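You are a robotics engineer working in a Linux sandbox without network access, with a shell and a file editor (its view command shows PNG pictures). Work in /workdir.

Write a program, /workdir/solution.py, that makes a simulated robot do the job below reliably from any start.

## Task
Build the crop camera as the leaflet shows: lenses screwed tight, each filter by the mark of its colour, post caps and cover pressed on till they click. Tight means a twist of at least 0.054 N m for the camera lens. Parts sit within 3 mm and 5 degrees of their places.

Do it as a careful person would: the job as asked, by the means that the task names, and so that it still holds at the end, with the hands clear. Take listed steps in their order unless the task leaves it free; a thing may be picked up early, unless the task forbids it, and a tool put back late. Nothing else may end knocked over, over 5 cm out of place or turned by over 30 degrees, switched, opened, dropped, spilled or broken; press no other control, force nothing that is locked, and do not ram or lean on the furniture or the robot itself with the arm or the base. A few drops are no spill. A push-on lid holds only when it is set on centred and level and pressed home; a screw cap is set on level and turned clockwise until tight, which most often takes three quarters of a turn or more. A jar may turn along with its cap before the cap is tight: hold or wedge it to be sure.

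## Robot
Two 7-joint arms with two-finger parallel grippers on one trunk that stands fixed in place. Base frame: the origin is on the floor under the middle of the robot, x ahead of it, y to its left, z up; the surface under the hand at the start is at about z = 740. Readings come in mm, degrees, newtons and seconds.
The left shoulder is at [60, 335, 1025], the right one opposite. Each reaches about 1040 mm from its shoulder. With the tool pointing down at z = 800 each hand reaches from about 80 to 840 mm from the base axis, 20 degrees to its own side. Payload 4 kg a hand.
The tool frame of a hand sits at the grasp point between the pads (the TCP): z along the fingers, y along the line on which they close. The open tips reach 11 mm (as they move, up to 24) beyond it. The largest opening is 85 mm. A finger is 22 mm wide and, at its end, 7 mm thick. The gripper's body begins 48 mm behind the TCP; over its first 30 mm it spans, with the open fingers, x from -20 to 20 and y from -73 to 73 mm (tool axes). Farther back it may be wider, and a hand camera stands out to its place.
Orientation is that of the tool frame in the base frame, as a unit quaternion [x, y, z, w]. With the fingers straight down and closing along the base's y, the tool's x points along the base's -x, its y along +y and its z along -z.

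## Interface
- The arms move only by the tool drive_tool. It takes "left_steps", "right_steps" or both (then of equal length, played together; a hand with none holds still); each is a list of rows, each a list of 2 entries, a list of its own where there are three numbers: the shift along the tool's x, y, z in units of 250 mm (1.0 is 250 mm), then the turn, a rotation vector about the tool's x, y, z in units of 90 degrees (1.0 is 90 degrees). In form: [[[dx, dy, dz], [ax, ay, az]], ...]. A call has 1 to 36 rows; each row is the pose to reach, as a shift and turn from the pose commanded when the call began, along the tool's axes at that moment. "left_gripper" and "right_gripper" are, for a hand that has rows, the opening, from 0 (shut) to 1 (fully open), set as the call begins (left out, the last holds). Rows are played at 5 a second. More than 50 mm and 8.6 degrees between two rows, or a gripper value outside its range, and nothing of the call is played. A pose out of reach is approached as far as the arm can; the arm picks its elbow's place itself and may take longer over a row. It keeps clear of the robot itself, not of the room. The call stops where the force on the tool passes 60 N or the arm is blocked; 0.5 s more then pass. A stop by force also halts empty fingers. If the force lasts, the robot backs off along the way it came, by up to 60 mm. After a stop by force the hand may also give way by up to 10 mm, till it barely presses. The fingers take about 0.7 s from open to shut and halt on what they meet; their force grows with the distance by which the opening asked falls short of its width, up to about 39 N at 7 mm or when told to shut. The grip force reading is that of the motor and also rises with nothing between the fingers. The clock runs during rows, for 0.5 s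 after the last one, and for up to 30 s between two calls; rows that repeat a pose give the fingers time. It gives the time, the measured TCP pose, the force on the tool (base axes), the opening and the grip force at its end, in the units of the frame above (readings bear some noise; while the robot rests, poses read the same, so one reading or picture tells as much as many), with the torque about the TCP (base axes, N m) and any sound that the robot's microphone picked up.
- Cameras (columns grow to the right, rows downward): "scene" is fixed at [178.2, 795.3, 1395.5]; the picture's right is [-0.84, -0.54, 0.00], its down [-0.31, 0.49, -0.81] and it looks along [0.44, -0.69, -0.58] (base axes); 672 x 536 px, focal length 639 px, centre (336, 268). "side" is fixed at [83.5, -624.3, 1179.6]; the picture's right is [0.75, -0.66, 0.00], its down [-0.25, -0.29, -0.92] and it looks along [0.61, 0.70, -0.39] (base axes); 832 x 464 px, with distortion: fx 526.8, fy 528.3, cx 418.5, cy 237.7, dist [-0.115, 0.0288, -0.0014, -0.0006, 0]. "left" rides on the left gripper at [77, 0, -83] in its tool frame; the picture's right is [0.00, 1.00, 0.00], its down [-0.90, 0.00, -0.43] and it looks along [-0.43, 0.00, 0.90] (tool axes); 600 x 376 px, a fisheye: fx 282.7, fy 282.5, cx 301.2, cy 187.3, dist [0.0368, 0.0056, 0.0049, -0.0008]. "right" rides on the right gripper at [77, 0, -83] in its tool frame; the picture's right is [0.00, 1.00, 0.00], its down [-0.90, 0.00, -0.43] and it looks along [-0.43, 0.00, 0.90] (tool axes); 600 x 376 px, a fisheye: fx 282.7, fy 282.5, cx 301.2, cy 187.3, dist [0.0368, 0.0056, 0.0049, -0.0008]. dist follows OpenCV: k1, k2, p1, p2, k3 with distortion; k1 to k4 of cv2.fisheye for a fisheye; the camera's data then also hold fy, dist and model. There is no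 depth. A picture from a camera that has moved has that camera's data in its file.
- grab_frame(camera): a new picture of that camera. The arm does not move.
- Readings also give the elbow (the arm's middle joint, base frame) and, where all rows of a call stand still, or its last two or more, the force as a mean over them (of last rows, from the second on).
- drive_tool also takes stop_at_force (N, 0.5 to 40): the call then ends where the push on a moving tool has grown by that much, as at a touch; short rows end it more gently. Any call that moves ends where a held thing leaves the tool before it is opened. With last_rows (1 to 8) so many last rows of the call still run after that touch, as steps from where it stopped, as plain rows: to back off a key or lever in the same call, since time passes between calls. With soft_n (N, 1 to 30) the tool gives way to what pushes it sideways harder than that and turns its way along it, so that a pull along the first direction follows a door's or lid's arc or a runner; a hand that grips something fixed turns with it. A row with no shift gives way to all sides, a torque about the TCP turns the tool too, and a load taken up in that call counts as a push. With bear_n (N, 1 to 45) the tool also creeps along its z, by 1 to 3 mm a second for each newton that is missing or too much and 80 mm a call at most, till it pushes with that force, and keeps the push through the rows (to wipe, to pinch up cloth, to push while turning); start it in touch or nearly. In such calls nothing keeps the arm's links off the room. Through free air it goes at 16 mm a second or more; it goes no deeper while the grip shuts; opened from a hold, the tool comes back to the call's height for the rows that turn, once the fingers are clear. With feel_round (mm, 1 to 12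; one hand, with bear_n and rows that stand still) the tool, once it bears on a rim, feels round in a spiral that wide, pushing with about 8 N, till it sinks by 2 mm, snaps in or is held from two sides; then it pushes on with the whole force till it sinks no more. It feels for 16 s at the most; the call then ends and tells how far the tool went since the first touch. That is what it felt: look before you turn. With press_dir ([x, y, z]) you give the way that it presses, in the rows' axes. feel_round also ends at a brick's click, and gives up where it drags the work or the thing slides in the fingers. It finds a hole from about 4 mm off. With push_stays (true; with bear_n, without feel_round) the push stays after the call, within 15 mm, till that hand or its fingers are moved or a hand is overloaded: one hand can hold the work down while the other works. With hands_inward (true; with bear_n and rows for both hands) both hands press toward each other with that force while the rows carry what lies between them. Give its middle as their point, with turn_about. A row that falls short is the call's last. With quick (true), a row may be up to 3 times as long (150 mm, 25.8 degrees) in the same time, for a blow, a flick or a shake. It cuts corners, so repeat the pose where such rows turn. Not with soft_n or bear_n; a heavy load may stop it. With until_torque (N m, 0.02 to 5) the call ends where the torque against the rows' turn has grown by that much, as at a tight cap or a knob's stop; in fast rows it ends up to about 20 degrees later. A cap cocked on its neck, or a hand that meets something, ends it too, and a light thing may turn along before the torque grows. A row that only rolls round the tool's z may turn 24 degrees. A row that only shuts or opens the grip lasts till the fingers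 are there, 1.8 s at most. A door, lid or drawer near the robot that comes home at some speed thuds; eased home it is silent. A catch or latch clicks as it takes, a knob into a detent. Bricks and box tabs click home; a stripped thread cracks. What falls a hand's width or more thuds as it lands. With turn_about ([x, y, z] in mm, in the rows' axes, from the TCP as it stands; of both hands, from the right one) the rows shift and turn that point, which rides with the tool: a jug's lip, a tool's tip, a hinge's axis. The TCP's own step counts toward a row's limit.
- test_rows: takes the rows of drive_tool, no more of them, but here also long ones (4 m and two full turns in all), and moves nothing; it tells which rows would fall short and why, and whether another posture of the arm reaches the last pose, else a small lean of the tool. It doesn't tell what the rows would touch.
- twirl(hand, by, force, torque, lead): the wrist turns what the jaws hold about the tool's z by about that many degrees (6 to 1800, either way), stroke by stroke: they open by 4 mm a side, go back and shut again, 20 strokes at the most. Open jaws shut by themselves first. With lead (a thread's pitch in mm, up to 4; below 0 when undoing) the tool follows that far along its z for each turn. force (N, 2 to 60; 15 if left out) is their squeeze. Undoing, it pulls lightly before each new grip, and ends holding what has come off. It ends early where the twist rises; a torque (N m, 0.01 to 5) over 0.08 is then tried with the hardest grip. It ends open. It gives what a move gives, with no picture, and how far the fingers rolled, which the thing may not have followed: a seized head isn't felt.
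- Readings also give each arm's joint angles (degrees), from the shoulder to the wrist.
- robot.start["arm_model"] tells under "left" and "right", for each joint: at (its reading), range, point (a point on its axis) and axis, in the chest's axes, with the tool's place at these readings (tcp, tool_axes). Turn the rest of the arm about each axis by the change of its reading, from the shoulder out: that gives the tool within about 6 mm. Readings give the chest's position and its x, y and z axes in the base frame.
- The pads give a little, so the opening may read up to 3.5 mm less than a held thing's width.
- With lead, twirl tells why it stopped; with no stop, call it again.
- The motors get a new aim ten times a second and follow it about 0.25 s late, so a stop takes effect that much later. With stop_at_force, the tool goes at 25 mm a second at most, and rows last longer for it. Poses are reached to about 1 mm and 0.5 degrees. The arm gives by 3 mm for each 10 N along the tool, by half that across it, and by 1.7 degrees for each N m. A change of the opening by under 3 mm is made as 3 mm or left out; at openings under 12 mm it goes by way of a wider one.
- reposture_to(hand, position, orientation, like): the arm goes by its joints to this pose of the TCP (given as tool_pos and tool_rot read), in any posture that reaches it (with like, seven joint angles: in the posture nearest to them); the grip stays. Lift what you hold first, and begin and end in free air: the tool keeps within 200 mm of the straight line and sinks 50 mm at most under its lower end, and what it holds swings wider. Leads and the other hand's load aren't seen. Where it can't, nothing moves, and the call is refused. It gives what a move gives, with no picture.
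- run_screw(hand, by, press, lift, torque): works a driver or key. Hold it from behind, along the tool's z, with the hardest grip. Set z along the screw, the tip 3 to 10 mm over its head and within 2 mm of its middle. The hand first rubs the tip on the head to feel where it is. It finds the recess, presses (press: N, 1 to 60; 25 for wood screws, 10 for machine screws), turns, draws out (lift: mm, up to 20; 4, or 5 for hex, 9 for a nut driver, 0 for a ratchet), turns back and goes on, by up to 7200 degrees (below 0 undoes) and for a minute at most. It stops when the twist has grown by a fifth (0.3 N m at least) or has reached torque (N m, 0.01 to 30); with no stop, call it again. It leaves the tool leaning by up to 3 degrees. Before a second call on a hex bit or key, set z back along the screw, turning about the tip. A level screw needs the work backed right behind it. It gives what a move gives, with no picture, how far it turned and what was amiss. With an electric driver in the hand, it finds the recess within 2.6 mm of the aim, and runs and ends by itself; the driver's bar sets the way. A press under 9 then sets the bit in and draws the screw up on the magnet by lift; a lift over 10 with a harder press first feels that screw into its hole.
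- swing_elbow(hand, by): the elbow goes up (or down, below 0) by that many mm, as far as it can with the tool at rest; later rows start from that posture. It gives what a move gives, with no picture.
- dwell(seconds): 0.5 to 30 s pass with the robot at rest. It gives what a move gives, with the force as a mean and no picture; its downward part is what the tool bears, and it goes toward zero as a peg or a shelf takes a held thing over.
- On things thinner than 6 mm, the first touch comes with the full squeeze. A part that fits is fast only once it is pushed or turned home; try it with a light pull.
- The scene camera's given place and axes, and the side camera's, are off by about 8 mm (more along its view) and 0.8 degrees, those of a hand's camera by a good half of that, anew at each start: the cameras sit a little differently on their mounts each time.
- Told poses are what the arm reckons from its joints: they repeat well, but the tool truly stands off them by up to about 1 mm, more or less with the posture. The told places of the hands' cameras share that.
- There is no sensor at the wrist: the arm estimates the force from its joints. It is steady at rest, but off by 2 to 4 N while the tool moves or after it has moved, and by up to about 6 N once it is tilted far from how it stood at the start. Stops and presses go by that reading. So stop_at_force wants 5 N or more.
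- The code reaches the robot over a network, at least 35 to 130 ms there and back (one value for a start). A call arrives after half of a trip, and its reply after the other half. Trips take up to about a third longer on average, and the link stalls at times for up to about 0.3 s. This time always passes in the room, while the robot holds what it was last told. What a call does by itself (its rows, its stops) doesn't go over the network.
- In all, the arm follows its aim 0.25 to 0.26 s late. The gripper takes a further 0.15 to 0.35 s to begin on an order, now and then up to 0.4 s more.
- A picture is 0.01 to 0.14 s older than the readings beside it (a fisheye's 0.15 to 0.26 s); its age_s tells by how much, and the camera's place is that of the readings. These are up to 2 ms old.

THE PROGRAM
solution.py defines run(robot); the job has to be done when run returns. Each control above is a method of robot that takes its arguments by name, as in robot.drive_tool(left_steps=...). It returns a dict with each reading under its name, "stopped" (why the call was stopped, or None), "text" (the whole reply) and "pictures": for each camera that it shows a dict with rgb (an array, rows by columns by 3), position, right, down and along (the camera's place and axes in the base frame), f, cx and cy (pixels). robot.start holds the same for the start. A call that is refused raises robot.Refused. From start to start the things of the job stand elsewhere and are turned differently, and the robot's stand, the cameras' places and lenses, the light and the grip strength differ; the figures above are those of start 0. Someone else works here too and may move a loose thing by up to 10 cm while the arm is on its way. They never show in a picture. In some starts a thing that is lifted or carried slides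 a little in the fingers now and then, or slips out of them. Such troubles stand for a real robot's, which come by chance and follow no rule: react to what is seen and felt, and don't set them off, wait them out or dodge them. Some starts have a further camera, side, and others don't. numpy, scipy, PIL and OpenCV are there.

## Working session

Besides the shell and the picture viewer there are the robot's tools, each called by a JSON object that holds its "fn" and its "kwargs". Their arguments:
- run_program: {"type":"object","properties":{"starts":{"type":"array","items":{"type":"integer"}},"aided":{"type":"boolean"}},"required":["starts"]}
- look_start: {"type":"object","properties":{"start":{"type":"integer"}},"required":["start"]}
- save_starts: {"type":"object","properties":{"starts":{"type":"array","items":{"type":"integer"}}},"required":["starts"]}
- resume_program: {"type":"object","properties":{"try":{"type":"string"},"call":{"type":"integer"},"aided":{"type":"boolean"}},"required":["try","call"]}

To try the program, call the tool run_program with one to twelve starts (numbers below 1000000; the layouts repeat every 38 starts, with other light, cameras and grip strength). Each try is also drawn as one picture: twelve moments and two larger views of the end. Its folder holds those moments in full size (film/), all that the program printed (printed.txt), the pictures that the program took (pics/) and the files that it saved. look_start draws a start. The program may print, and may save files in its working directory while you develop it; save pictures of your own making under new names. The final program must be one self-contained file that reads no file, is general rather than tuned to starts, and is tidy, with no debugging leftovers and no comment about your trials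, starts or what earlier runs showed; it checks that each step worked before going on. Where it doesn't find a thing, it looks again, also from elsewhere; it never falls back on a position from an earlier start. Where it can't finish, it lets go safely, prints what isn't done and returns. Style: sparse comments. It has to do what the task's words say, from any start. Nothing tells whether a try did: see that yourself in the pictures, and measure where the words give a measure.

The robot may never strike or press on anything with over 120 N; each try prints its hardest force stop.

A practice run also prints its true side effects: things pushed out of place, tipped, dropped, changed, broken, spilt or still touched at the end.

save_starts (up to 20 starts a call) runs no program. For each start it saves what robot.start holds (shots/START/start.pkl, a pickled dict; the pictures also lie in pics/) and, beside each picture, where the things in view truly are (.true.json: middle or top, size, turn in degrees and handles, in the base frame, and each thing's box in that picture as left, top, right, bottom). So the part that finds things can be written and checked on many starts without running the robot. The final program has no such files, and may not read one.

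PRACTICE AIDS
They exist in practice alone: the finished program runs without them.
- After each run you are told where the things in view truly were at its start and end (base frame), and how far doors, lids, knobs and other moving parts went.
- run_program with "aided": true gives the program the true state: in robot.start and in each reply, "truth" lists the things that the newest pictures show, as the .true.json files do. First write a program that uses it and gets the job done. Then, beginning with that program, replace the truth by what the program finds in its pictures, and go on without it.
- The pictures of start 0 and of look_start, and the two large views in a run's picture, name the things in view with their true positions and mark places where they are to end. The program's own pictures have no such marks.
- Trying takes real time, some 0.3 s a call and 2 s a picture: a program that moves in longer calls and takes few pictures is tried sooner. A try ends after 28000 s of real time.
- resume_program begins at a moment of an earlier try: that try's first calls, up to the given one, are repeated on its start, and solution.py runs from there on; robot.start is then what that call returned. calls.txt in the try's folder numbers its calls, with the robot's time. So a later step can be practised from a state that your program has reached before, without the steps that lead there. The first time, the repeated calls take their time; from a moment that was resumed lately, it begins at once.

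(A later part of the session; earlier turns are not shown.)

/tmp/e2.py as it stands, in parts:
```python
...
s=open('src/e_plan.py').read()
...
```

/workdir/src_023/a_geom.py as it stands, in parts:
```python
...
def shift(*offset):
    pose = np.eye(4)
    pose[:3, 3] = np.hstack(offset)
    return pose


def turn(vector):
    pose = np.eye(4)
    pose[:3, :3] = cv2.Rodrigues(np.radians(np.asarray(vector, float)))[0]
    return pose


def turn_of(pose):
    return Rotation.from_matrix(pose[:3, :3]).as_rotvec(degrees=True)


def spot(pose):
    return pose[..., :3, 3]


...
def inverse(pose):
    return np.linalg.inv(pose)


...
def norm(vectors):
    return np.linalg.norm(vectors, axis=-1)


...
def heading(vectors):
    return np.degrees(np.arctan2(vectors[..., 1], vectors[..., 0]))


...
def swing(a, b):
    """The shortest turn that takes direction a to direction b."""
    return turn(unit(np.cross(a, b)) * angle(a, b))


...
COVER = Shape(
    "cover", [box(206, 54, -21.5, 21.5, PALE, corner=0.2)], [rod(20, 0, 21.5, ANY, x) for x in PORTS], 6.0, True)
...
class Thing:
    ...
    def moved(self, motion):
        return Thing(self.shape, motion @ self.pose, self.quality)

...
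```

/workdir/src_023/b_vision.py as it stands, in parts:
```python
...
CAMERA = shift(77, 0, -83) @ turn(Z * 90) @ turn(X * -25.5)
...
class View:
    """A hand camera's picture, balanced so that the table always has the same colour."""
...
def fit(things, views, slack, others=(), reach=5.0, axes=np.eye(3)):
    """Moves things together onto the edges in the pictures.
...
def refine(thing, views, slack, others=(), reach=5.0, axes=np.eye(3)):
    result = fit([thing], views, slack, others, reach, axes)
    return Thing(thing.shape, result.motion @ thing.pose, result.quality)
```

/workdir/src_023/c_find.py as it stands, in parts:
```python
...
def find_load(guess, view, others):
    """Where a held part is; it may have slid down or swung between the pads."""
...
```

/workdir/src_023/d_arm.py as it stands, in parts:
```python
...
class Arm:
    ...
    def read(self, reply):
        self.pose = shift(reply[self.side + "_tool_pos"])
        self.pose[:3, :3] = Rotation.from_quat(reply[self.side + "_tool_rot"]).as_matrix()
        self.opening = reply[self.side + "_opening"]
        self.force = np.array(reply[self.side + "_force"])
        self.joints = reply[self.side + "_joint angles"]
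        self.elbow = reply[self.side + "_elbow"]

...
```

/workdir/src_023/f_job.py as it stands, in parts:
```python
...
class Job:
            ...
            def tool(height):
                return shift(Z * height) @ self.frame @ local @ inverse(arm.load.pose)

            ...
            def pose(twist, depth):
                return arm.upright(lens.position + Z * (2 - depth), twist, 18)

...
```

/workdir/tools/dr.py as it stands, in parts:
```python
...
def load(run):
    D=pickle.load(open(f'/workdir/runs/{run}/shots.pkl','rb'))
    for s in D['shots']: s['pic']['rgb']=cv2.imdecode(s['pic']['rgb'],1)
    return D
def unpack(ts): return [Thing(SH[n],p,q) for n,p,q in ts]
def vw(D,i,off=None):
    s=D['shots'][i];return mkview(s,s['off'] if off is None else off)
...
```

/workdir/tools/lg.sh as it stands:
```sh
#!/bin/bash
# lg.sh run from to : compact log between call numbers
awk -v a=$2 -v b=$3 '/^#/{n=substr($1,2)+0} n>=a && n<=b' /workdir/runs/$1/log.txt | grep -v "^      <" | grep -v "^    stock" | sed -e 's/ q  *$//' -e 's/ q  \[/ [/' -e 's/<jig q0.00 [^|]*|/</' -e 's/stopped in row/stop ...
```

View /workdir/v/a.png

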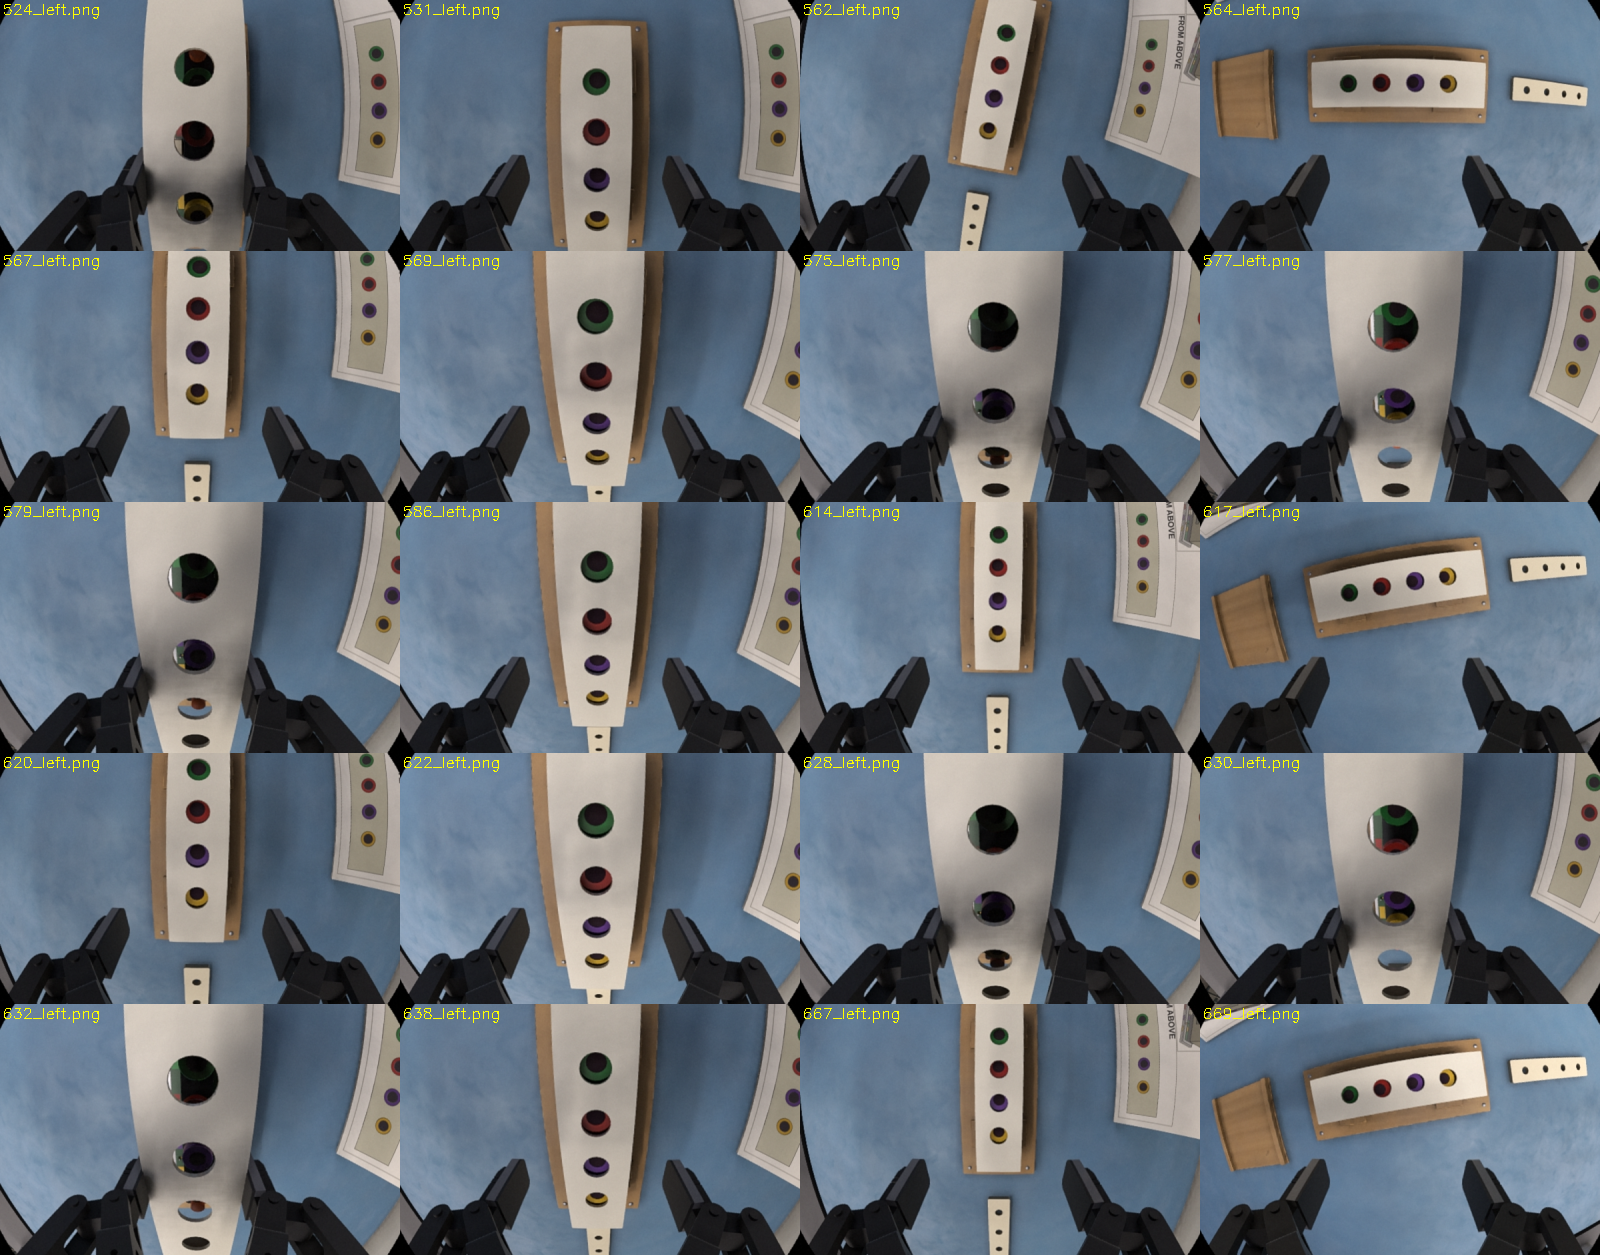

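```bash
cd /workdir && export OMP_NUM_THREADS=1 OPENBLAS_NUM_THREADS=1; grep calibrated runs/024_start1004/log.txt; tools/lg.sh 024_start1004 470 503 200; cat > tools/t1004.py <<'E'
exec(open('/workdir/tools/dr.py').read().split("if __name__")[0])
D=load('024_start1004')
off=[s['off'] for s in D['shots'] if s['hand']=='left'][-1]
built=unpack([d for d in D['draws'] if d['tag']=='work'][-1]['things'])
print([ (t.shape.name) for t in built])
def V(n,op):
    j=json.load(open(f'/workdir/runs/023_start1004/pics/{n}_left.json'))
    j={k:(np.array(v) if isinstance(v,list) else v) for k,v in j.items()}
    j['rgb']=cv2.imread(f'/workdir/runs/023_start1004/pics/{n}_left.png')[...,::-1].copy()
    R=np.array([j['right'],j['down'],j['along']]).T
    T=np.eye(4);T[:3,:3]=Rotation.from_matrix(R).as_matrix();T[:3,3]=j['position']
    return View(j,T@inverse(CAMERA),op,off)
if __name__=='__main__':
  for n,op in [(502,85),(508,85),(511,85),(513,85),(519,53),(522,53),(524,53),(531,85),(562,85),(564,85),(567,85),(569,85),(575,53),(577,53),(579,53),(586,85),(614,85),(617,85),(638,85),(667,85),(669,85)]:
    v=V(n,op)
    r=fit(built,[v],(2.5,2.5,.2,.05,.05,.5),built,4.5)
    c=refine(built[-1],[v],(2,2,2,3,3,2),built[:-1],4)
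    print(n,spot(v.tool),'jig',spot(r.motion@built[1].pose),'q%.2f'%r.quality,r.count,'cover',c.position,'q%.2f'%c.quality, 'tilt',turn_of(swing(Z,c.pose[:3,2])))
E
python3 tools/t1004.py
```

```text
    calibrated right 2.40,-1.13,-9.06 0.08,-0.11,-0.00 <jig q0.00 609.8,148.5,767.0 t0 y-90 | ERR -0.2,-1.5,0.0 t0 y-90> 
    calibrated left 3.42,3.46,6.58 0.10,0.10,-0.39 <jig q0.00 609.7,149.6,767.0 t0 y-90 | ERR -0.3,-0.4,0.0 t0 y-90> 
#471 875s l recover/grip 1 [664.3,-75.9,902.1 yaw 176 tilt 14 roll 0] F -0,3,-2 op 85.3   
    plan 0 2.49 right [701.0,-139.1,779.7 yaw -78 tilt 8 roll -0] 
#472 883s l park/travel 18 [380.3,450.8,1000.0 yaw -127 tilt 0 roll -0] F 1,-1,-1 op 85.3 q 32,11,63,109,-11,66,-18 e1436  
#473 888s r look_at/travel 20 [629.5,-259.3,890.6 yaw -126 tilt 11 roll -8] F -1,-0,0 op 85.3 q 10,46,17,69,-23,72,65 e1318  
#474 890s r look_at/travel 9 [716.7,-191.8,852.6 yaw -74 tilt 14 roll -0] F -1,-0,-0 op 85.3 q 6,62,3,40,-17,81,104 e1220  
    update <cover q0.83 700.3,-138.6,761.5 t0 y102 | ERR -0.7,-0.6,-0.5 t0 y-78> S101
    evidence 0.83 
    plan 0 1.99 right [700.5,-140.0,779.4 yaw -78 tilt 8 roll -0] 
#476 897s r approach/travel 4 [700.6,-140.2,811.1 yaw -78 tilt 8 roll -0] F -1,-0,1 op 85.3 q 16,62,8,48,-16,71,96 e1224  
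    update <cover q0.80 700.6,-138.8,762.0 t0 y102 | ERR -0.4,-0.8,0.0 t0 y-78> S102
    evidence 0.78 
#478 898s r pick/grip 1 [700.8,-140.5,811.2 yaw -78 tilt 8 roll -0] F -1,-1,1 op 72.5   
#479 899s r pick/move 2 [701.4,-140.5,801.1 yaw -78 tilt 8 roll -0] F -1,0,0 op 72.5   
#480 902s r <genexpr>/creep 8 [701.1,-140.4,779.0 yaw -78 tilt 8 roll -0] F -0,-0,1 op 72.5   
#481 903s r pick/grip 1 [701.2,-140.4,779.1 yaw -78 tilt 8 roll -0] F -0,-0,2 op 53.9   
#482 905s r bring/pick 7 [701.3,-140.5,817.4 yaw -78 tilt 8 roll -0] F 0,1,-2 op 53.9   
    load <cover q0.60 700.9,-138.6,800.9 t0 y102 | ERR -0.1,-0.6,0.9 t0 y-78> change 0.38,0.02,-0.56 S103
    goal 1.68 [610.3,147.3,797.0 yaw -90 tilt 8 roll -0] 
#484 908s r line_up/travel 10 [610.4,147.1,860.6 yaw -90 tilt 8 roll 0] F -1,-1,-2 op 53.9 q 40,67,11,27,-17,82,55 e1189  
    load <cover q0.63 610.5,149.0,844.1 t0 y90 | ERR 0.5,-1.0,1.1 t0 y-90> change -0.09,0.04,-0.03 S104
    work 0.00 0 < ERR 0.3,-0.7,0.0 t0 y-90> 
    work 0.00 0 < ERR 0.3,-0.7,0.0 t0 y-90> 
#486 910s r line_up/move 4 [610.2,147.7,844.8 yaw -90 tilt 8 roll 0] F -1,1,-1 op 53.9   
    load <cover q0.68 610.3,149.6,828.2 t0 y90 | ERR 0.3,-0.4,0.2 t0 y-90> change 0.00,-0.00,0.12 S105
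    work 0.23 26 < ERR 0.3,-0.7,0.0 t0 y-90> 
    work 0.00 0 < ERR 0.3,-0.7,0.0 t0 y-90> 
#488 912s r line_up/move 3 [610.4,147.4,843.3 yaw -90 tilt 8 roll 0] F -0,1,-2 op 53.9   
#489 917s r set_in/creep 26 [610.2,147.5,797.5 yaw -90 tilt 8 roll -0] F 0,0,2 op 53.9   ['stop 26: force']
    down 0.42 
#490 919s r let_go/grip 1 [610.1,147.5,797.4 yaw -90 tilt 8 roll -0] F 0,0,2 op 68.4   
#491 920s r bring/let_go 5 [609.9,147.4,842.6 yaw -90 tilt 8 roll 0] F -0,1,-1 op 68.4   
#492 922s r check_seat/move 5 [609.9,147.2,842.2 yaw -90 tilt 8 roll -0] F -0,0,-1 op 85.3   
    work 0.76 311 < ERR 0.1,-1.1,0.0 t0 y-90> 
    work 0.88 166 < ERR 0.0,-1.0,0.0 t0 y-90> 
    check <cover q0.88 610.1,149.0,780.3 t0 y-90 | ERR 0.1,-1.0,0.3 t0 y-90> 0.03,-0.03,-0.18 0.93 True S106
#494 927s r park/travel 19 [381.6,-451.3,998.6 yaw -148 tilt 0 roll -0] F 1,1,0 op 85.3 q 9,8,35,108,-6,65,60 e1440  
#495 928s r travel/move 3 [380.3,-449.9,999.6 yaw -148 tilt 0 roll -0] F 1,0,0 op 85.3   
#496 932s l press/travel 13 [610.9,149.5,845.3 yaw -166 tilt 0 roll -0] F 0,2,-4 op 0.0 q 36,50,37,74,-30,65,-12 e1289  
#497 935s l press/creep 13 [610.8,150.1,825.4 yaw -166 tilt 0 roll -0] F 0,3,-0 op 0.0   ['stop 13: force']
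#498 936s l press/move 4 [610.9,149.9,825.3 yaw -166 tilt 0 roll 0] F 0,4,4 op 0.0   
#499 938s l press/move 4 [611.3,149.8,825.0 yaw -166 tilt 0 roll 0] F -2,4,10 op 0.0   
#500 939s l press/move 4 [611.4,149.9,824.9 yaw -166 tilt 0 roll 0] F -2,4,14 op 0.0   
#501 940s l press/move 4 [611.2,150.0,823.9 yaw -166 tilt 0 roll 0] F -3,4,19 op 0.0   ['heard: snap']
#502 942s l press/move 5 [610.8,149.5,851.3 yaw -166 tilt 0 roll 0] F 3,1,-1 op 0.0   
#503 945s l park/travel 13 [380.0,450.1,999.3 yaw -127 tilt 0 roll 0] F 0,3,-1 op 0.0 q 31,11,62,109,-11,66,-18 e1436  
END sim 945 real 1142 cpu 79 elbow 947 ['#312 DETOUR lens', '#441 TROUBLE the yellow filter is not where it was', '#470 TROUBLE the cover is not where it was']
['jig', 'camera back', 'board', 'lens mount', 'post cap', 'post cap', 'lens', 'lens', 'lens', 'lens', 'green filter', 'red filter', 'purple filter', 'yellow filter', 'cover']
502 [609.55  93.14 826.85] jig [611.06 147.44 748.92] q0.19 193 cover [610.81 147.64 781.33] q0.36 tilt [-0.72  2.27  0.  ]
508 [609.32  93.14 856.9 ] jig [610.8  148.91 748.92] q0.27 203 cover [610.51 148.86 779.95] q0.27 tilt [3.54 1.93 0.  ]
511 [715.81 -24.43 852.66] jig [608.44 149.52 748.97] q0.33 95 cover [611.13 149.66 779.87] q0.46 tilt [0.74 3.6  0.  ]
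513 [720.06 -75.94 810.97] jig [608.56 150.42 749.01] q0.40 10 cover [610.02 149.04 780.5 ] q0.00 tilt [0. 0. 0.]
519 [719.88 -76.46 816.86] jig [610.02 150.25 749.01] q0.10 5 cover [610.02 149.04 780.5 ] q0.00 tilt [0. 0. 0.]
522 [610.02 145.26 861.21] jig [611.31 147.74 749.01] q0.07 287 cover [609.92 150.23 783.4 ] q0.12 tilt [ 5.13 -0.23  0.  ]
524 [609.44 144.94 845.22] jig [610.03 147.17 749.  ] q0.12 276 cover [609.05 150.6  782.63] q0.13 tilt [ 6.63 -0.63  0.  ]
531 [609.51 143.   844.06] jig [609.8  147.18 749.21] q0.66 297 cover [609.72 147.07 781.01] q0.86 tilt [0.48 0.22 0.  ]
562 [621.45  91.74 920.9 ] jig [609.52 147.08 749.01] q0.75 283 cover [609.56 147.15 780.78] q0.93 tilt [ 0.67 -0.07  0.  ]
564 [554.14 147.36 920.86] jig [609.44 147.26 749.02] q0.72 320 cover [609.46 147.31 780.79] q0.94 tilt [ 0.59 -0.27  0.  ]
567 [609.58  90.58 872.46] jig [609.7  147.21 749.05] q0.74 252 cover [609.56 147.23 781.09] q0.88 tilt [0.69 0.44 0.  ]
569 [609.76 146.68 831.84] jig [609.94 147.28 749.12] q0.64 248 cover [609.88 147.73 781.43] q0.81 tilt [0.63 0.01 0.  ]
575 [610.22 147.22 837.3 ] jig [610.4  145.75 749.08] q0.10 233 cover [609.98 146.48 781.25] q0.11 tilt [-0.04 -0.59  0.  ]
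577 [609.75 147.57 862.05] jig [608.97 148.94 748.98] q0.05 236 cover [611.1  148.88 778.11] q0.16 tilt [3.49 2.   0.  ]
579 [609.38 146.18 846.5 ] jig [610.7  148.85 748.99] q0.06 231 cover [609.59 149.19 781.04] q0.09 tilt [ 4.03 -0.12  0.  ]
586 [609.34 146.98 843.98] jig [610.02 146.46 748.91] q0.58 253 cover [610.17 146.94 780.88] q0.84 tilt [1.03 0.09 0.  ]
614 [610.59  89.85 921.24] jig [610.08 146.02 748.93] q0.64 281 cover [610.   146.2  780.14] q0.92 tilt [0.98 0.57 0.  ]
617 [555.21 156.58 921.25] jig [610.42 146.15 748.99] q0.63 320 cover [610.61 146.29 780.15] q0.93 tilt [ 0.95 -0.26  0.  ]
638 [609.83 146.05 843.27] jig [609.78 145.76 748.87] q0.61 253 cover [609.86 146.15 780.69] q0.84 tilt [0.96 0.26 0.  ]
667 [609.    89.4  920.43] jig [610.23 145.53 748.93] q0.64 277 cover [610.29 145.68 780.24] q0.92 tilt [0.99 0.21 0.  ]
669 [554.05 156.59 921.05] jig [610.18 145.53 748.99] q0.61 320 cover [610.38 145.69 780.23] q0.91 tilt [ 0.85 -0.33  0.  ]
```

```bash
cd /workdir && export OMP_NUM_THREADS=1 OPENBLAS_NUM_THREADS=1; cat > tools/t1004b.py <<'E'
exec(open('/workdir/tools/t1004.py').read().split("if __name__")[0].replace('if __name__','if 0 and __name__') if 0 else open('/workdir/tools/t1004.py').read().replace("if __name__=='__main__':\n  for n","if 0:\n  for n"))
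work=built[:-1]
m=shift(0,0.6,0)
work=[t.moved(m) for t in work]
print(work[1].position)
for n in (519,522,524):
    v=V(n,53.5)
    held=inverse(v.tool)@(shift(720.5,-79.5,800)@turn(Z*-77)) if n==519 else held
    g=Thing(COVER,v.tool@held)
    f=find_load(g,v,work)
    held=inverse(v.tool)@f.pose
    print(n,'load',f.position,'q%.2f'%f.quality,spot(held),turn_of(swing(Z,f.pose[:3,2])),heading(f.pose[:,0]))
    for group, play in ((work, 2.5), (work[1:], 0.4)):
        r=fit(group,[v],(play,play,.2,.05,.05,play/5),work+[f],2+play)
        print('   work',spot(r.motion@work[1].pose),'q%.2f'%r.quality,r.count, np.sqrt(np.diag(r.information))[[0,1,5]])
E
python3 tools/t1004b.py
python3 - <<'E'
import glob,re
for f in sorted(glob.glob('/workdir/runs/02[0-2]_*/log.txt'))+sorted(glob.glob('/workdir/runs/019_*/log.txt')):
    L=open(f).read().split('\n')
    idx=[i for i,l in enumerate(L) if 'check <cover' in l]
    if not idx: continue
    i=idx[0]
    ws=[l.split('<')[0].strip()[5:]+'('+l.split('ERR ')[1].split(',0.0')[0].split(',-0.0')[0]+')' for l in L[i-22:i] if l.strip().startswith('work') and 'ERR' in l]
    dn=[l.strip() for l in L[i-12:i] if l.strip().startswith(('down','felt'))]
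    print(f.split('/')[3][:14],' '.join(ws[-6::2]),dn,L[i].split('> ')[1][:17], len(idx))
E
```

```text
['jig', 'camera back', 'board', 'lens mount', 'post cap', 'post cap', 'lens', 'lens', 'lens', 'lens', 'green filter', 'red filter', 'purple filter', 'yellow filter', 'cover']
[610.02 149.64 749.  ]
519 load [720.5  -80.51 799.91] q0.63 [-2.57  0.24 17.25] [-0.01 -0.18  0.  ] -77.30494391055979
   work [610.02 150.36 749.  ] q0.16 1 [0.01 1.43 0.94]
   work [610.02 149.64 749.  ] q0.00 0 [0. 0. 0.]
522 load [610.22 149.33 844.25] q0.59 [-2.61  0.25 17.25] [0.12 0.56 0.  ] 89.67376699373649
   work [610.02 149.64 749.  ] q0.00 0 [0. 0. 0.]
   work [610.02 149.64 749.  ] q0.00 0 [0. 0. 0.]
524 load [609.7  148.76 828.81] q0.66 [-2.6   0.27 16.65] [-0.29  0.38  0.  ] 90.01256069177349
   work [610.1  149.54 749.  ] q0.69 27 [ 7.3   0.98 10.73]
   work [610.02 149.64 749.  ] q0.00 0 [0. 0. 0.]
020_start10 0.00 0(0.5) 0.23 25(0.5) 0.74 265(0.4,-0.4) ['down 6.20', 'down -4.00'] 0.08,-0.18,-0.42  1
020_start11 0.00 0(0.5,-1.0) 0.00 0(0.5,-1.0) 0.78 249(0.3,0.4) ['down 0.31'] -0.01,-0.16,0.48  1
020_start14 0.00 0(-3.0,-1.5) 0.00 0(-3.0,-1.5) 0.74 265(-1.0,-0.2) ['down 8.08', 'down -0.12'] 0.15,0.13,-0.34 S 1
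020_start16 0.24 27(-1.0,-0.1) 0.44 52(-1.2,-0.2) 0.67 299(-0.9,-0.6) ['down -0.39'] -0.02,0.05,-0.17  1
020_start2 0.00 0(0.0,-1.3) 0.00 0(0.0,-1.3) 0.81 264(0.4,-1.0) ['down 0.58'] 0.02,-0.06,0.33 S 1
020_start5 0.64 216(-0.2,-0.3) 0.56 177(-0.5,-0.2) 0.78 333(0.2,-0.5) ['down 0.16'] -0.01,-0.29,0.28  1
020_start8 0.00 0(-0.5,-0.5) 0.22 19(-0.5,-0.5) 0.75 220(-0.4,-0.1) ['down -0.41'] 0.02,-0.02,-0.00  1
021_start23 0.00 0(1.0,-0.3) 0.23 40(1.0,-0.3) 0.74 257(0.7,-0.6) ['down -0.55'] 0.08,-0.03,-0.44  1
021_start24 0.00 0(0.2,-0.2) 0.00 0(0.2,-0.2) 0.74 248(0.1,-0.8) ['down -1.55'] 0.03,-0.14,0.28 0 1
021_start25 0.00 0(-0.4,1.1) 0.00 0(-0.4,1.1) 0.80 291(-0.2,1.0) ['down 0.20'] 0.02,0.04,0.07 0. 1
021_start27 0.00 0(0.8,-0.9) 0.00 0(0.8,-0.9) 0.76 253(0.7,0.3) ['down 0.27'] 0.00,-0.16,0.56 0 1
021_start28 0.00 0(0.1,-0.8) 0.00 0(0.1,-0.8) 0.77 244(-0.3,0.6) ['down -0.13'] 0.00,-0.01,-0.09  1
021_start30 0.00 0(1.0,0.7) 0.00 0(1.0,0.7) 0.62 264(0.6) ['down 0.56'] -0.01,-0.02,0.18  1
021_start31 0.39 29(-0.0,0.2) 0.77 29(0.4,-0.5) 0.78 295(0.4,-0.2) ['down 4.90', 'down 4.40', 'felt 1.98,0.28,0.50'] 0.04,-0.07,0.63 0 1
021_start32 0.36 189(-0.5,-0.5) 0.39 156(0.1,-1.5) 0.37 206(0.0,1.8) ['down 22.19', 'down 14.39', 'felt 0.74,0.48,-0.51'] 0.13,3.21,1.95 0. 1
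021_start34 0.00 0(0.5,0.6) 0.00 0(0.5,0.6) 0.72 254(0.4,-1.1) ['down -0.57'] 0.01,0.18,-0.49 0 1
021_start35 0.00 0(-0.7,-0.6) 0.00 0(-0.7,-0.6) 0.78 236(-0.8,-1.3) ['down 18.82', 'down -2.08'] 0.04,-0.13,0.02 0 1
021_start36 0.00 0(0.2,1.1) 0.22 18(0.2,1.1) 0.83 265(0.5,-0.1) ['down 0.24'] 0.04,0.15,-0.37 0 1
021_start37 0.61 230(0.1,-0.4) 0.62 179(-0.1,-0.6) 0.72 317(-0.1,-0.6) ['down -1.12'] -0.12,1.02,-0.88  1
022_start52 0.00 0(0.3,-0.8) 0.00 0(0.3,-0.8) 0.70 247(0.0,0.8) ['down 0.08'] 0.02,0.19,0.49 0. 1
022_start56 0.48 277(0.1,-0.2) 0.54 219(0.4,0.1) 0.84 249(0.3,-0.5) ['down -0.46'] 0.12,-0.01,-0.27  1
022_start58 0.00 0(-0.0,1.2) 0.00 0(-0.0,1.2) 0.65 271(-0.8,-1.9) ['down 4.49', 'down 4.49', 'felt -2.00,-5.10,1.39'] -0.00,-0.23,0.87  1
022_start59 0.00 0(0.8,-0.2) 0.00 0(0.8,-0.2) 0.76 250(0.9,-0.2) ['down 0.16'] 0.03,0.21,0.53 0. 1
022_start60 0.00 0(0.1) 0.00 0(0.1) 0.67 269(-0.5,0.5) ['down 0.31'] 0.18,0.02,0.37 0. 1
022_start70 0.56 169(-0.1,-0.1) 0.53 131(0.1) 0.81 258(0.7,-0.6) ['down -0.09'] 0.13,0.03,0.82 0. 1
022_start71 0.00 0(-0.5,0.6) 0.25 50(-0.6,0.6) 0.80 240(-0.3,-0.9) ['down -0.31'] 0.06,0.12,0.61 0. 1
022_start78 0.00 0(-0.1,-1.1) 0.00 0(-0.1,-1.1) 0.81 266(0.3) ['down 0.24'] -0.02,-0.00,-0.00 1
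022_start79 0.00 0(0.4,-0.3) 0.23 52(0.4,-0.3) 0.80 294(0.7,-0.6) ['down -0.42'] 0.20,0.04,0.14 0. 1
022_start80 0.00 0(1.2,0.1) 0.26 42(1.1,0.2) 0.79 302(1.0,-0.3) ['down -0.34'] 0.01,-0.04,-0.52  1
022_start81 0.55 148(0.6,-1.2) 0.58 124(0.5,-0.5) 0.66 302(0.8,-0.5) ['down -0.54'] 0.03,0.40,-0.64 0 1
019_start13 0.00 0(0.1,2.3) 0.00 0(0.1,2.3) 0.69 224(0.6,2.1) ['down 0.90'] -0.05,-1.01,1.04  1
019_start19 0.13 9(1.4,2.2) 0.47 43(0.6,2.2) 0.66 257(0.9,1.5) ['down 1.13'] 0.13,0.16,1.62 S2 1
019_start26 0.00 0(-0.3,3.4) 0.00 0(-0.3,3.4) 0.50 248(0.4,4.2) ['down 1.99'] 0.02,-1.28,2.19 S 1
```

```bash
cd /workdir && python3 - <<'E'
import glob,re,numpy as np,collections
rows=[]
for f in sorted(glob.glob('/workdir/runs/02[0-4]_*/log.txt')):
    L=open(f).read().split('\n');prev=None;k=0;who=''
    for i,l in enumerate(L):
        if l.startswith('#'): who=l.split()[3];k=0
        s=l.strip()
        if s.startswith('load <'): who='load '+s[6:].split(' q')[0].split()[-1]
        if s.startswith('work') and 'ERR' in s:
            q,n=float(s.split()[1]),int(s.split()[2]);e=np.array([float(v) for v in s.split('ERR ')[1].split()[0].split(',')])[:2]
            if prev is not None and k%2==0: rows.append((who,q,n,np.linalg.norm(e-prev),np.linalg.norm(e),f.split('/')[3],i))
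            prev=e;k+=1
for lo,hi in((0,30),(30,60),(60,100),(100,150),(150,250),(250,999)):
    r=[x for x in rows if lo<=x[2]<hi and x[1]>0.25]
    if r: print(lo,hi,len(r),'err mean %.2f p95 %.2f max %.2f'%(np.mean([x[4] for x in r]),np.percentile([x[4] for x in r],95),max(x[4] for x in r)),collections.Counter(x[0] for x in r).most_common(5))
for w in sorted(set(x[0] for x in rows)):
    r=[x for x in rows if x[0]==w]
    print(w,len(r),'rejected',sum(x[1]<=0.25 for x in r),'q %.2f n %d'%(np.median([x[1] for x in r]),np.percentile([x[2] for x in r],5)),'err mean %.2f p95 %.2f max %.2f'%(np.mean([x[4] for x in r]),np.percentile([x[4] for x in r],95),max(x[4] for x in r)))
print(sorted(rows,key=lambda x:-x[4])[:12])
E
grep -n "passed\|60 N\|force stop" runs/022_start59/log.txt | head; tail -22 runs/022_start59/log.txt | cut -c1-200
```

```text
0 30 7 err mean 0.90 p95 1.25 max 1.26 [('load cover', 7)]
30 60 3 err mean 1.20 p95 1.25 max 1.25 [('load cover', 2), ('load board', 1)]
60 100 37 err mean 0.67 p95 1.63 max 1.93 [('load board', 37)]
100 150 37 err mean 0.94 p95 1.82 max 4.60 [('load mount', 29), ('load lens', 4), ('load cover', 3), ('load board', 1)]
150 250 106 err mean 0.92 p95 2.23 max 8.38 [('load mount', 49), ('load cap', 21), ('load lens', 18), ('check_seat/move', 9), ('load cover', 8)]
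250 999 1392 err mean 0.91 p95 1.71 max 13.80 [('check_seat/move', 446), ('load lens', 315), ('load filter', 264), ('load cap', 143), ('attempt/travel', 140)]
attempt/travel 140 rejected 0 q 0.54 n 519 err mean 0.67 p95 1.32 max 2.05
check_seat/move 455 rejected 0 q 0.58 n 294 err mean 0.85 p95 1.73 max 13.80
load board 39 rejected 0 q 0.71 n 61 err mean 0.69 p95 1.62 max 1.93
load cap 164 rejected 0 q 0.57 n 199 err mean 1.11 p95 2.07 max 12.30
load cover 115 rejected 94 q 0.00 n 0 err mean 0.77 p95 1.28 max 3.35
load filter 264 rejected 0 q 0.53 n 319 err mean 0.71 p95 1.39 max 4.12
load lens 338 rejected 1 q 0.54 n 190 err mean 0.95 p95 1.78 max 8.00
load mount 78 rejected 0 q 0.60 n 132 err mean 1.02 p95 2.56 max 8.38
look_at/travel 66 rejected 1 q 0.65 n 281 err mean 1.74 p95 9.40 max 12.00
travel/move 19 rejected 0 q 0.50 n 368 err mean 1.72 p95 6.02 max 6.82
[('check_seat/move', 0.32, 526, np.float64(1.6492422502470656), np.float64(13.801449199268895), '020_start1', 614), ('load cap', 0.34, 376, np.float64(0.2236067977499799), np.float64(12.301625908797584), '020_start1', 677), ('load cap', 0.39, 348, np.float64(1.019803902718557), np.float64(12.214745187681975), '020_start1', 606), ('look_at/travel', 0.3, 268, np.float64(1.8027756377319955), np.float64(12.003749414245535), '020_start1', 619), ('load cap', 0.3, 353, np.float64(2.5179356624028344), np.float64(12.003749414245535), '020_start1', 673), ('load cap', 0.36, 356, np.float64(5.107837115648854), np.float64(11.211155159036913), '020_start1', 602), ('check_seat/move', 0.29, 568, np.float64(1.1000000000000014), np.float64(11.20044641967453), '020_start1', 685), ('look_at/travel', 0.37, 518, np.float64(5.239274758971894), np.float64(10.394229168149026), '020_start1', 550), ('look_at/travel', 0.32, 321, np.float64(1.7464249196572974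), np.float64(9.504735661763561), '020_start1', 690), ('look_at/travel', 0.31, 530, np.float64(2.5495097567963922), np.float64(9.5), '020_start1', 624), ('look_at/travel', 0.34, 418, np.float64(0.4123105625617664), np.float64(9.1), '020_start1', 695), ('look_at/travel', 0.35, 515, np.float64(4.368065933568311), np.float64(8.487638069569178), '020_start1', 367)]
780:#533 1014s r press/move 4 [612.9,-0.3,825.5 yaw -94 tilt 0 roll 0] F 0,1,0 op 0.0   ['heard: snap', 'stopped in row 4 (right hand): the force on the tool passed its limit at 60 N (the readings are from after the stop)']
781:    TROUBLE right arm: stopped in row 4 (right hand): the force on the tool passed its limit at 60 N (the readings are from after the stop); the commanded pose is now the measured one 
785:END sim 1021 real 1449 cpu 85 elbow 906 ['#42 DETOUR board', '#218 DETOUR lens', '#292 DETOUR lens', '#365 DETOUR lens', '#533 TROUBLE right arm: stopped in row 4 (right hand): the force on the tool passed its limit at 60 N (the readings are from after the stop); the commanded pose is now the measured one']
    load <cover q0.74 610.7,-0.4,828.3 t0 y90 | ERR -0.3,0.6,0.3 t0 y90> change -0.00,-0.03,0.07 S110
    work 0.00 0 <jig q0.00 610.8,-0.2,767.0 t0 y-90 | ERR 0.8,-0.2,0.0 t0 y-90> 
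    work 0.00 0 <jig q0.00 610.8,-0.2,767.0 t0 y-90 | ERR 0.8,-0.2,0.0 t0 y-90> 
#523 994s r line_up/move 3 [610.9,0.6,843.6 yaw -90 tilt 8 roll 0] F -1,1,0 op 53.9   
#524 1000s r set_in/creep 26 [610.9,0.7,798.4 yaw -90 tilt 8 roll -0] F -1,1,1 op 53.9   ['stopped in row 26 (right hand): force']
    down 0.16 
#525 1001s r let_go/grip 1 [610.9,0.7,798.4 yaw -90 tilt 8 roll -0] F -1,1,1 op 68.2   
#526 1002s r bring/let_go 5 [611.1,0.7,843.7 yaw -90 tilt 8 roll 0] F -1,1,-1 op 68.2   
#527 1005s r check_seat/move 5 [611.0,0.6,843.3 yaw -90 tilt 8 roll 0] F -1,1,-0 op 85.0   
    work 0.76 250 <jig q0.00 610.9,-0.2,767.0 t0 y-90 | ERR 0.9,-0.2,0.0 t0 y-90> 
    work 0.82 155 <jig q0.00 611.0,-0.2,767.0 t0 y-90 | ERR 1.0,-0.2,0.0 t0 y-90> 
    check <cover q0.84 611.1,0.0,781.0 t0 y-90 | ERR 0.1,0.0,1.0 t0 y90> 0.03,0.21,0.53 0.73 True S111
#529 1006s r press/travel 4 [610.9,-0.4,845.5 yaw -93 tilt 0 roll 0] F -0,1,0 op 0.0 q 19,59,-32,54,28,73,41 e1243  
#530 1010s r press/creep 13 [611.5,-0.3,825.7 yaw -93 tilt 0 roll -0] F -1,1,2 op 0.0   ['stopped in row 13 (right hand): force']
#531 1011s r press/move 4 [611.7,-0.0,825.6 yaw -93 tilt 0 roll -0] F -2,1,5 op 0.0   
#532 1013s r press/move 4 [611.7,0.3,825.4 yaw -93 tilt 0 roll -0] F -4,-1,11 op 0.0   
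#533 1014s r press/move 4 [612.9,-0.3,825.5 yaw -94 tilt 0 roll 0] F 0,1,0 op 0.0   ['heard: snap', 'stopped in row 4 (right hand): the force on the tool passed its limit at 60 N (the readings are fro
    TROUBLE right arm: stopped in row 4 (right hand): the force on the tool passed its limit at 60 N (the readings are from after the stop); the commanded pose is now the measured one 
#534 1016s r recover/grip 1 [612.9,-0.4,825.4 yaw -94 tilt 0 roll 0] F -0,1,0 op 5.9   
#535 1017s r recover/move 4 [612.4,0.4,865.7 yaw -94 tilt 1 roll 0] F -1,2,-1 op 5.9   
#536 1021s r park/travel 16 [379.6,-449.6,999.0 yaw -144 tilt 0 roll 0] F -0,2,-0 op 5.9 q -41,9,-23,107,4,65,52 e1441  
END sim 1021 real 1449 cpu 85 elbow 906 ['#42 DETOUR board', '#218 DETOUR lens', '#292 DETOUR lens', '#365 DETOUR lens', '#533 TROUBLE right arm: stopped in row 4 (right hand): the force on the tool p
```

```bash
cd /workdir && export OMP_NUM_THREADS=1 OPENBLAS_NUM_THREADS=1; cat > tools/t1004c.py <<'E'
exec(open('/workdir/tools/t1004.py').read().replace("if __name__=='__main__':\n  for n","if 0:\n  for n"))
for n in (531,562,564,567,569,586,614,617,638,667,669):
    v=V(n,85)
    b=[t.moved(shift(0,0,0)) for t in built]
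    r=fit(b[:-1],[v],(2.5,2.5,.2,.05,.05,.5),b,4.5)
    b=[t.moved(r.motion) for t in b]
    r2=fit(b[1:-1],[v],(.4,.4,.2,.05,.05,.08),b,2.4)
    c=refine(b[-1],[v],(2,2,2,3,3,2),b[:-1],4)
    print(n,'jig',b[1].position,'q%.2f'%r.quality,r.count,'2nd',r2.count,'%.2f'%r2.quality,'cover err',c.position-b[-1].position,'q%.2f'%c.quality)
E
python3 tools/t1004c.py
cat > tools/bcv.py <<'E'
# cover check on logged runs, with the cover left out of the work's fit
exec(open('/workdir/tools/dr.py').read().split("if __name__")[0])
for f in sorted(glob.glob('/workdir/runs/02[0-4]_*/shots.pkl')):
    run=f.split('/')[3]
    D=pickle.load(open(f,'rb'))
    ds=[d for d in D['draws'] if d['tag']=='check' and d['things'][0][0]=='cover']
    if not ds: continue
    i=ds[0]['shot'];s=D['shots'][i];s['pic']['rgb']=cv2.imdecode(s['pic']['rgb'],1);v=vw(D,i)
    b=unpack([d for d in D['draws'] if d['tag']=='work' and d['shot']==i][0]['things'])
    r=fit(b[:-1],[v],(2.5,2.5,.2,.05,.05,.5),b,4.5)
    b=[t.moved(r.motion) for t in b]
    c=refine(b[-1],[v],(2,2,2,3,3,2),b[:-1],4)
    T={t['name']:np.array(t['centre']) for t in s['truth']}
    tr=[T[k] for k in T if 'cover' in k]+[T[k] for k in T if 'back' in k]
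    print(run,'q%.2f'%r.quality,r.count,'cover err',c.position-b[-1].position,'q%.2f'%c.quality,'true',tr[0]-tr[-1] if len(tr)>1 else tr)
E
python3 tools/bcv.py
```

```text
['jig', 'camera back', 'board', 'lens mount', 'post cap', 'post cap', 'lens', 'lens', 'lens', 'lens', 'green filter', 'red filter', 'purple filter', 'yellow filter', 'cover']
531 jig [609.82 149.57 748.92] q0.81 144 2nd 0 0.00 cover err [-0.13 -2.49  0.58] q0.86
562 jig [609.57 149.89 748.98] q0.81 125 2nd 0 0.00 cover err [-0.02 -2.73  0.31] q0.93
564 jig [609.58 149.99 748.9 ] q0.77 154 2nd 0 0.00 cover err [-0.12 -2.67  0.39] q0.94
567 jig [609.75 150.31 748.96] q0.70 105 2nd 0 0.00 cover err [-0.2  -3.08  0.63] q0.88
569 jig [609.93 150.97 749.  ] q0.71 94 2nd 0 0.00 cover err [-0.05 -3.23  0.94] q0.81
586 jig [609.68 149.84 749.  ] q0.72 96 2nd 0 0.00 cover err [ 0.48 -2.9   0.38] q0.84
614 jig [609.42 150.27 748.98] q0.81 111 2nd 0 0.00 cover err [ 0.54 -4.06 -0.34] q0.92
617 jig [610.03 150.01 748.92] q0.75 154 2nd 0 0.00 cover err [ 0.58 -3.72 -0.29] q0.93
638 jig [609.65 150.78 749.  ] q0.71 96 2nd 0 0.00 cover err [ 0.21 -4.61  0.19] q0.84
667 jig [609.6  149.88 748.99] q0.80 111 2nd 0 0.00 cover err [ 0.66 -4.19 -0.26] q0.92
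669 jig [609.7  149.99 748.92] q0.73 154 2nd 0 0.00 cover err [ 0.65 -4.3  -0.19] q0.91
020_start10 q0.69 101 cover err [ 0.1  -0.22 -0.41] q0.83 true [ 0.  0. 13.]
020_start11 q0.70 96 cover err [ 0.08 -0.36  0.47] q0.83 true [ 0.  1. 13.]
020_start14 q0.66 102 cover err [-0.27 -0.08 -0.28] q0.85 true [-1.  0. 13.]
020_start16 q0.55 145 cover err [ 0.22  0.48 -0.19] q0.85 true [ 0.  0. 13.]
020_start2 q0.82 100 cover err [ 0.23 -0.04  0.28] q0.85 true [ 0.  0. 13.]
020_start5 q0.65 137 cover err [0.19 0.04 0.05] q0.87 true [ 0.  0. 13.]
020_start8 q0.72 90 cover err [ 0.33 -0.57  0.  ] q0.82 true [ 0. -1. 13.]
021_start23 q0.66 109 cover err [ 0.13 -0.37 -0.45] q0.85 true [ 0.  0. 13.]
021_start24 q0.74 92 cover err [ 0.47 -0.96  0.24] q0.83 true [ 1. -1. 13.]
021_start25 q0.78 127 cover err [0.32 0.57 0.  ] q0.87 true [ 0.  0. 13.]
021_start27 q0.79 99 cover err [0.32 0.03 0.5 ] q0.84 true [ 1.  1. 13.]
021_start28 q0.60 92 cover err [-0.07 -0.32 -0.05] q0.88 true [ 0.  1. 13.]
021_start30 q0.63 100 cover err [1.09 0.47 0.14] q0.78 true [ 1.  0. 13.]
021_start31 q0.78 145 cover err [ 0.38 -0.1   0.46] q0.84 true [ 0.  0. 13.]
021_start32 q0.27 22 cover err [-0.82  2.88  1.88] q0.42 true [ 1. -3. 13.]
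021_start34 q0.64 96 cover err [ 0.46  0.94 -0.4 ] q0.87 true [ 1.  0. 13.]
021_start35 q0.68 86 cover err [0.2  0.21 0.02] q0.84 true [ 0. -1. 13.]
021_start36 q0.74 101 cover err [ 0.08  0.27 -0.39] q0.87 true [ 0.  1. 13.]
021_start37 q0.66 121 cover err [-0.15  1.68 -0.86] q0.87 true [ 0.  1. 13.]
022_start52 q0.73 92 cover err [ 0.61 -0.77  0.46] q0.82 true [ 1.  0. 13.]
022_start56 q0.78 98 cover err [ 0.3  -0.15 -0.26] q0.88 true [ 0.  0. 13.]
022_start58 q0.79 114 cover err [-0.85 -2.9   0.92] q0.85 true [-1. -2. 14.]
022_start59 q0.73 95 cover err [ 0.43 -0.3   0.49] q0.84 true [ 1.  0. 13.]
022_start60 q0.80 122 cover err [ 1.14 -0.12  0.33] q0.85 true [ 0.  0. 13.]
022_start70 q0.74 106 cover err [0.5  0.   0.73] q0.92 true [ 0.  0. 13.]
022_start71 q0.80 105 cover err [0.17 0.08 0.55] q0.78 true [ 0.  0. 13.]
022_start78 q0.83 101 cover err [ 0.3   0.53 -0.02] q0.87 true [ 1.  0. 13.]
022_start79 q0.81 143 cover err [0.39 0.2  0.18] q0.84 true [ 0.  0. 13.]
022_start80 q0.66 136 cover err [ 0.04  0.28 -0.38] q0.89 true [ 0.  1. 13.]
022_start81 q0.63 104 cover err [ 0.44  0.35 -0.57] q0.85 true [ 1.  0. 13.]
024_start1004 q0.72 145 cover err [-0.05  0.64 -0.14] q0.88 true [ 0.  0. 13.]
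024_start1007 q0.52 63 cover err [-0.14 -0.22 -0.03] q0.80 true [ 0.  1. 13.]
```

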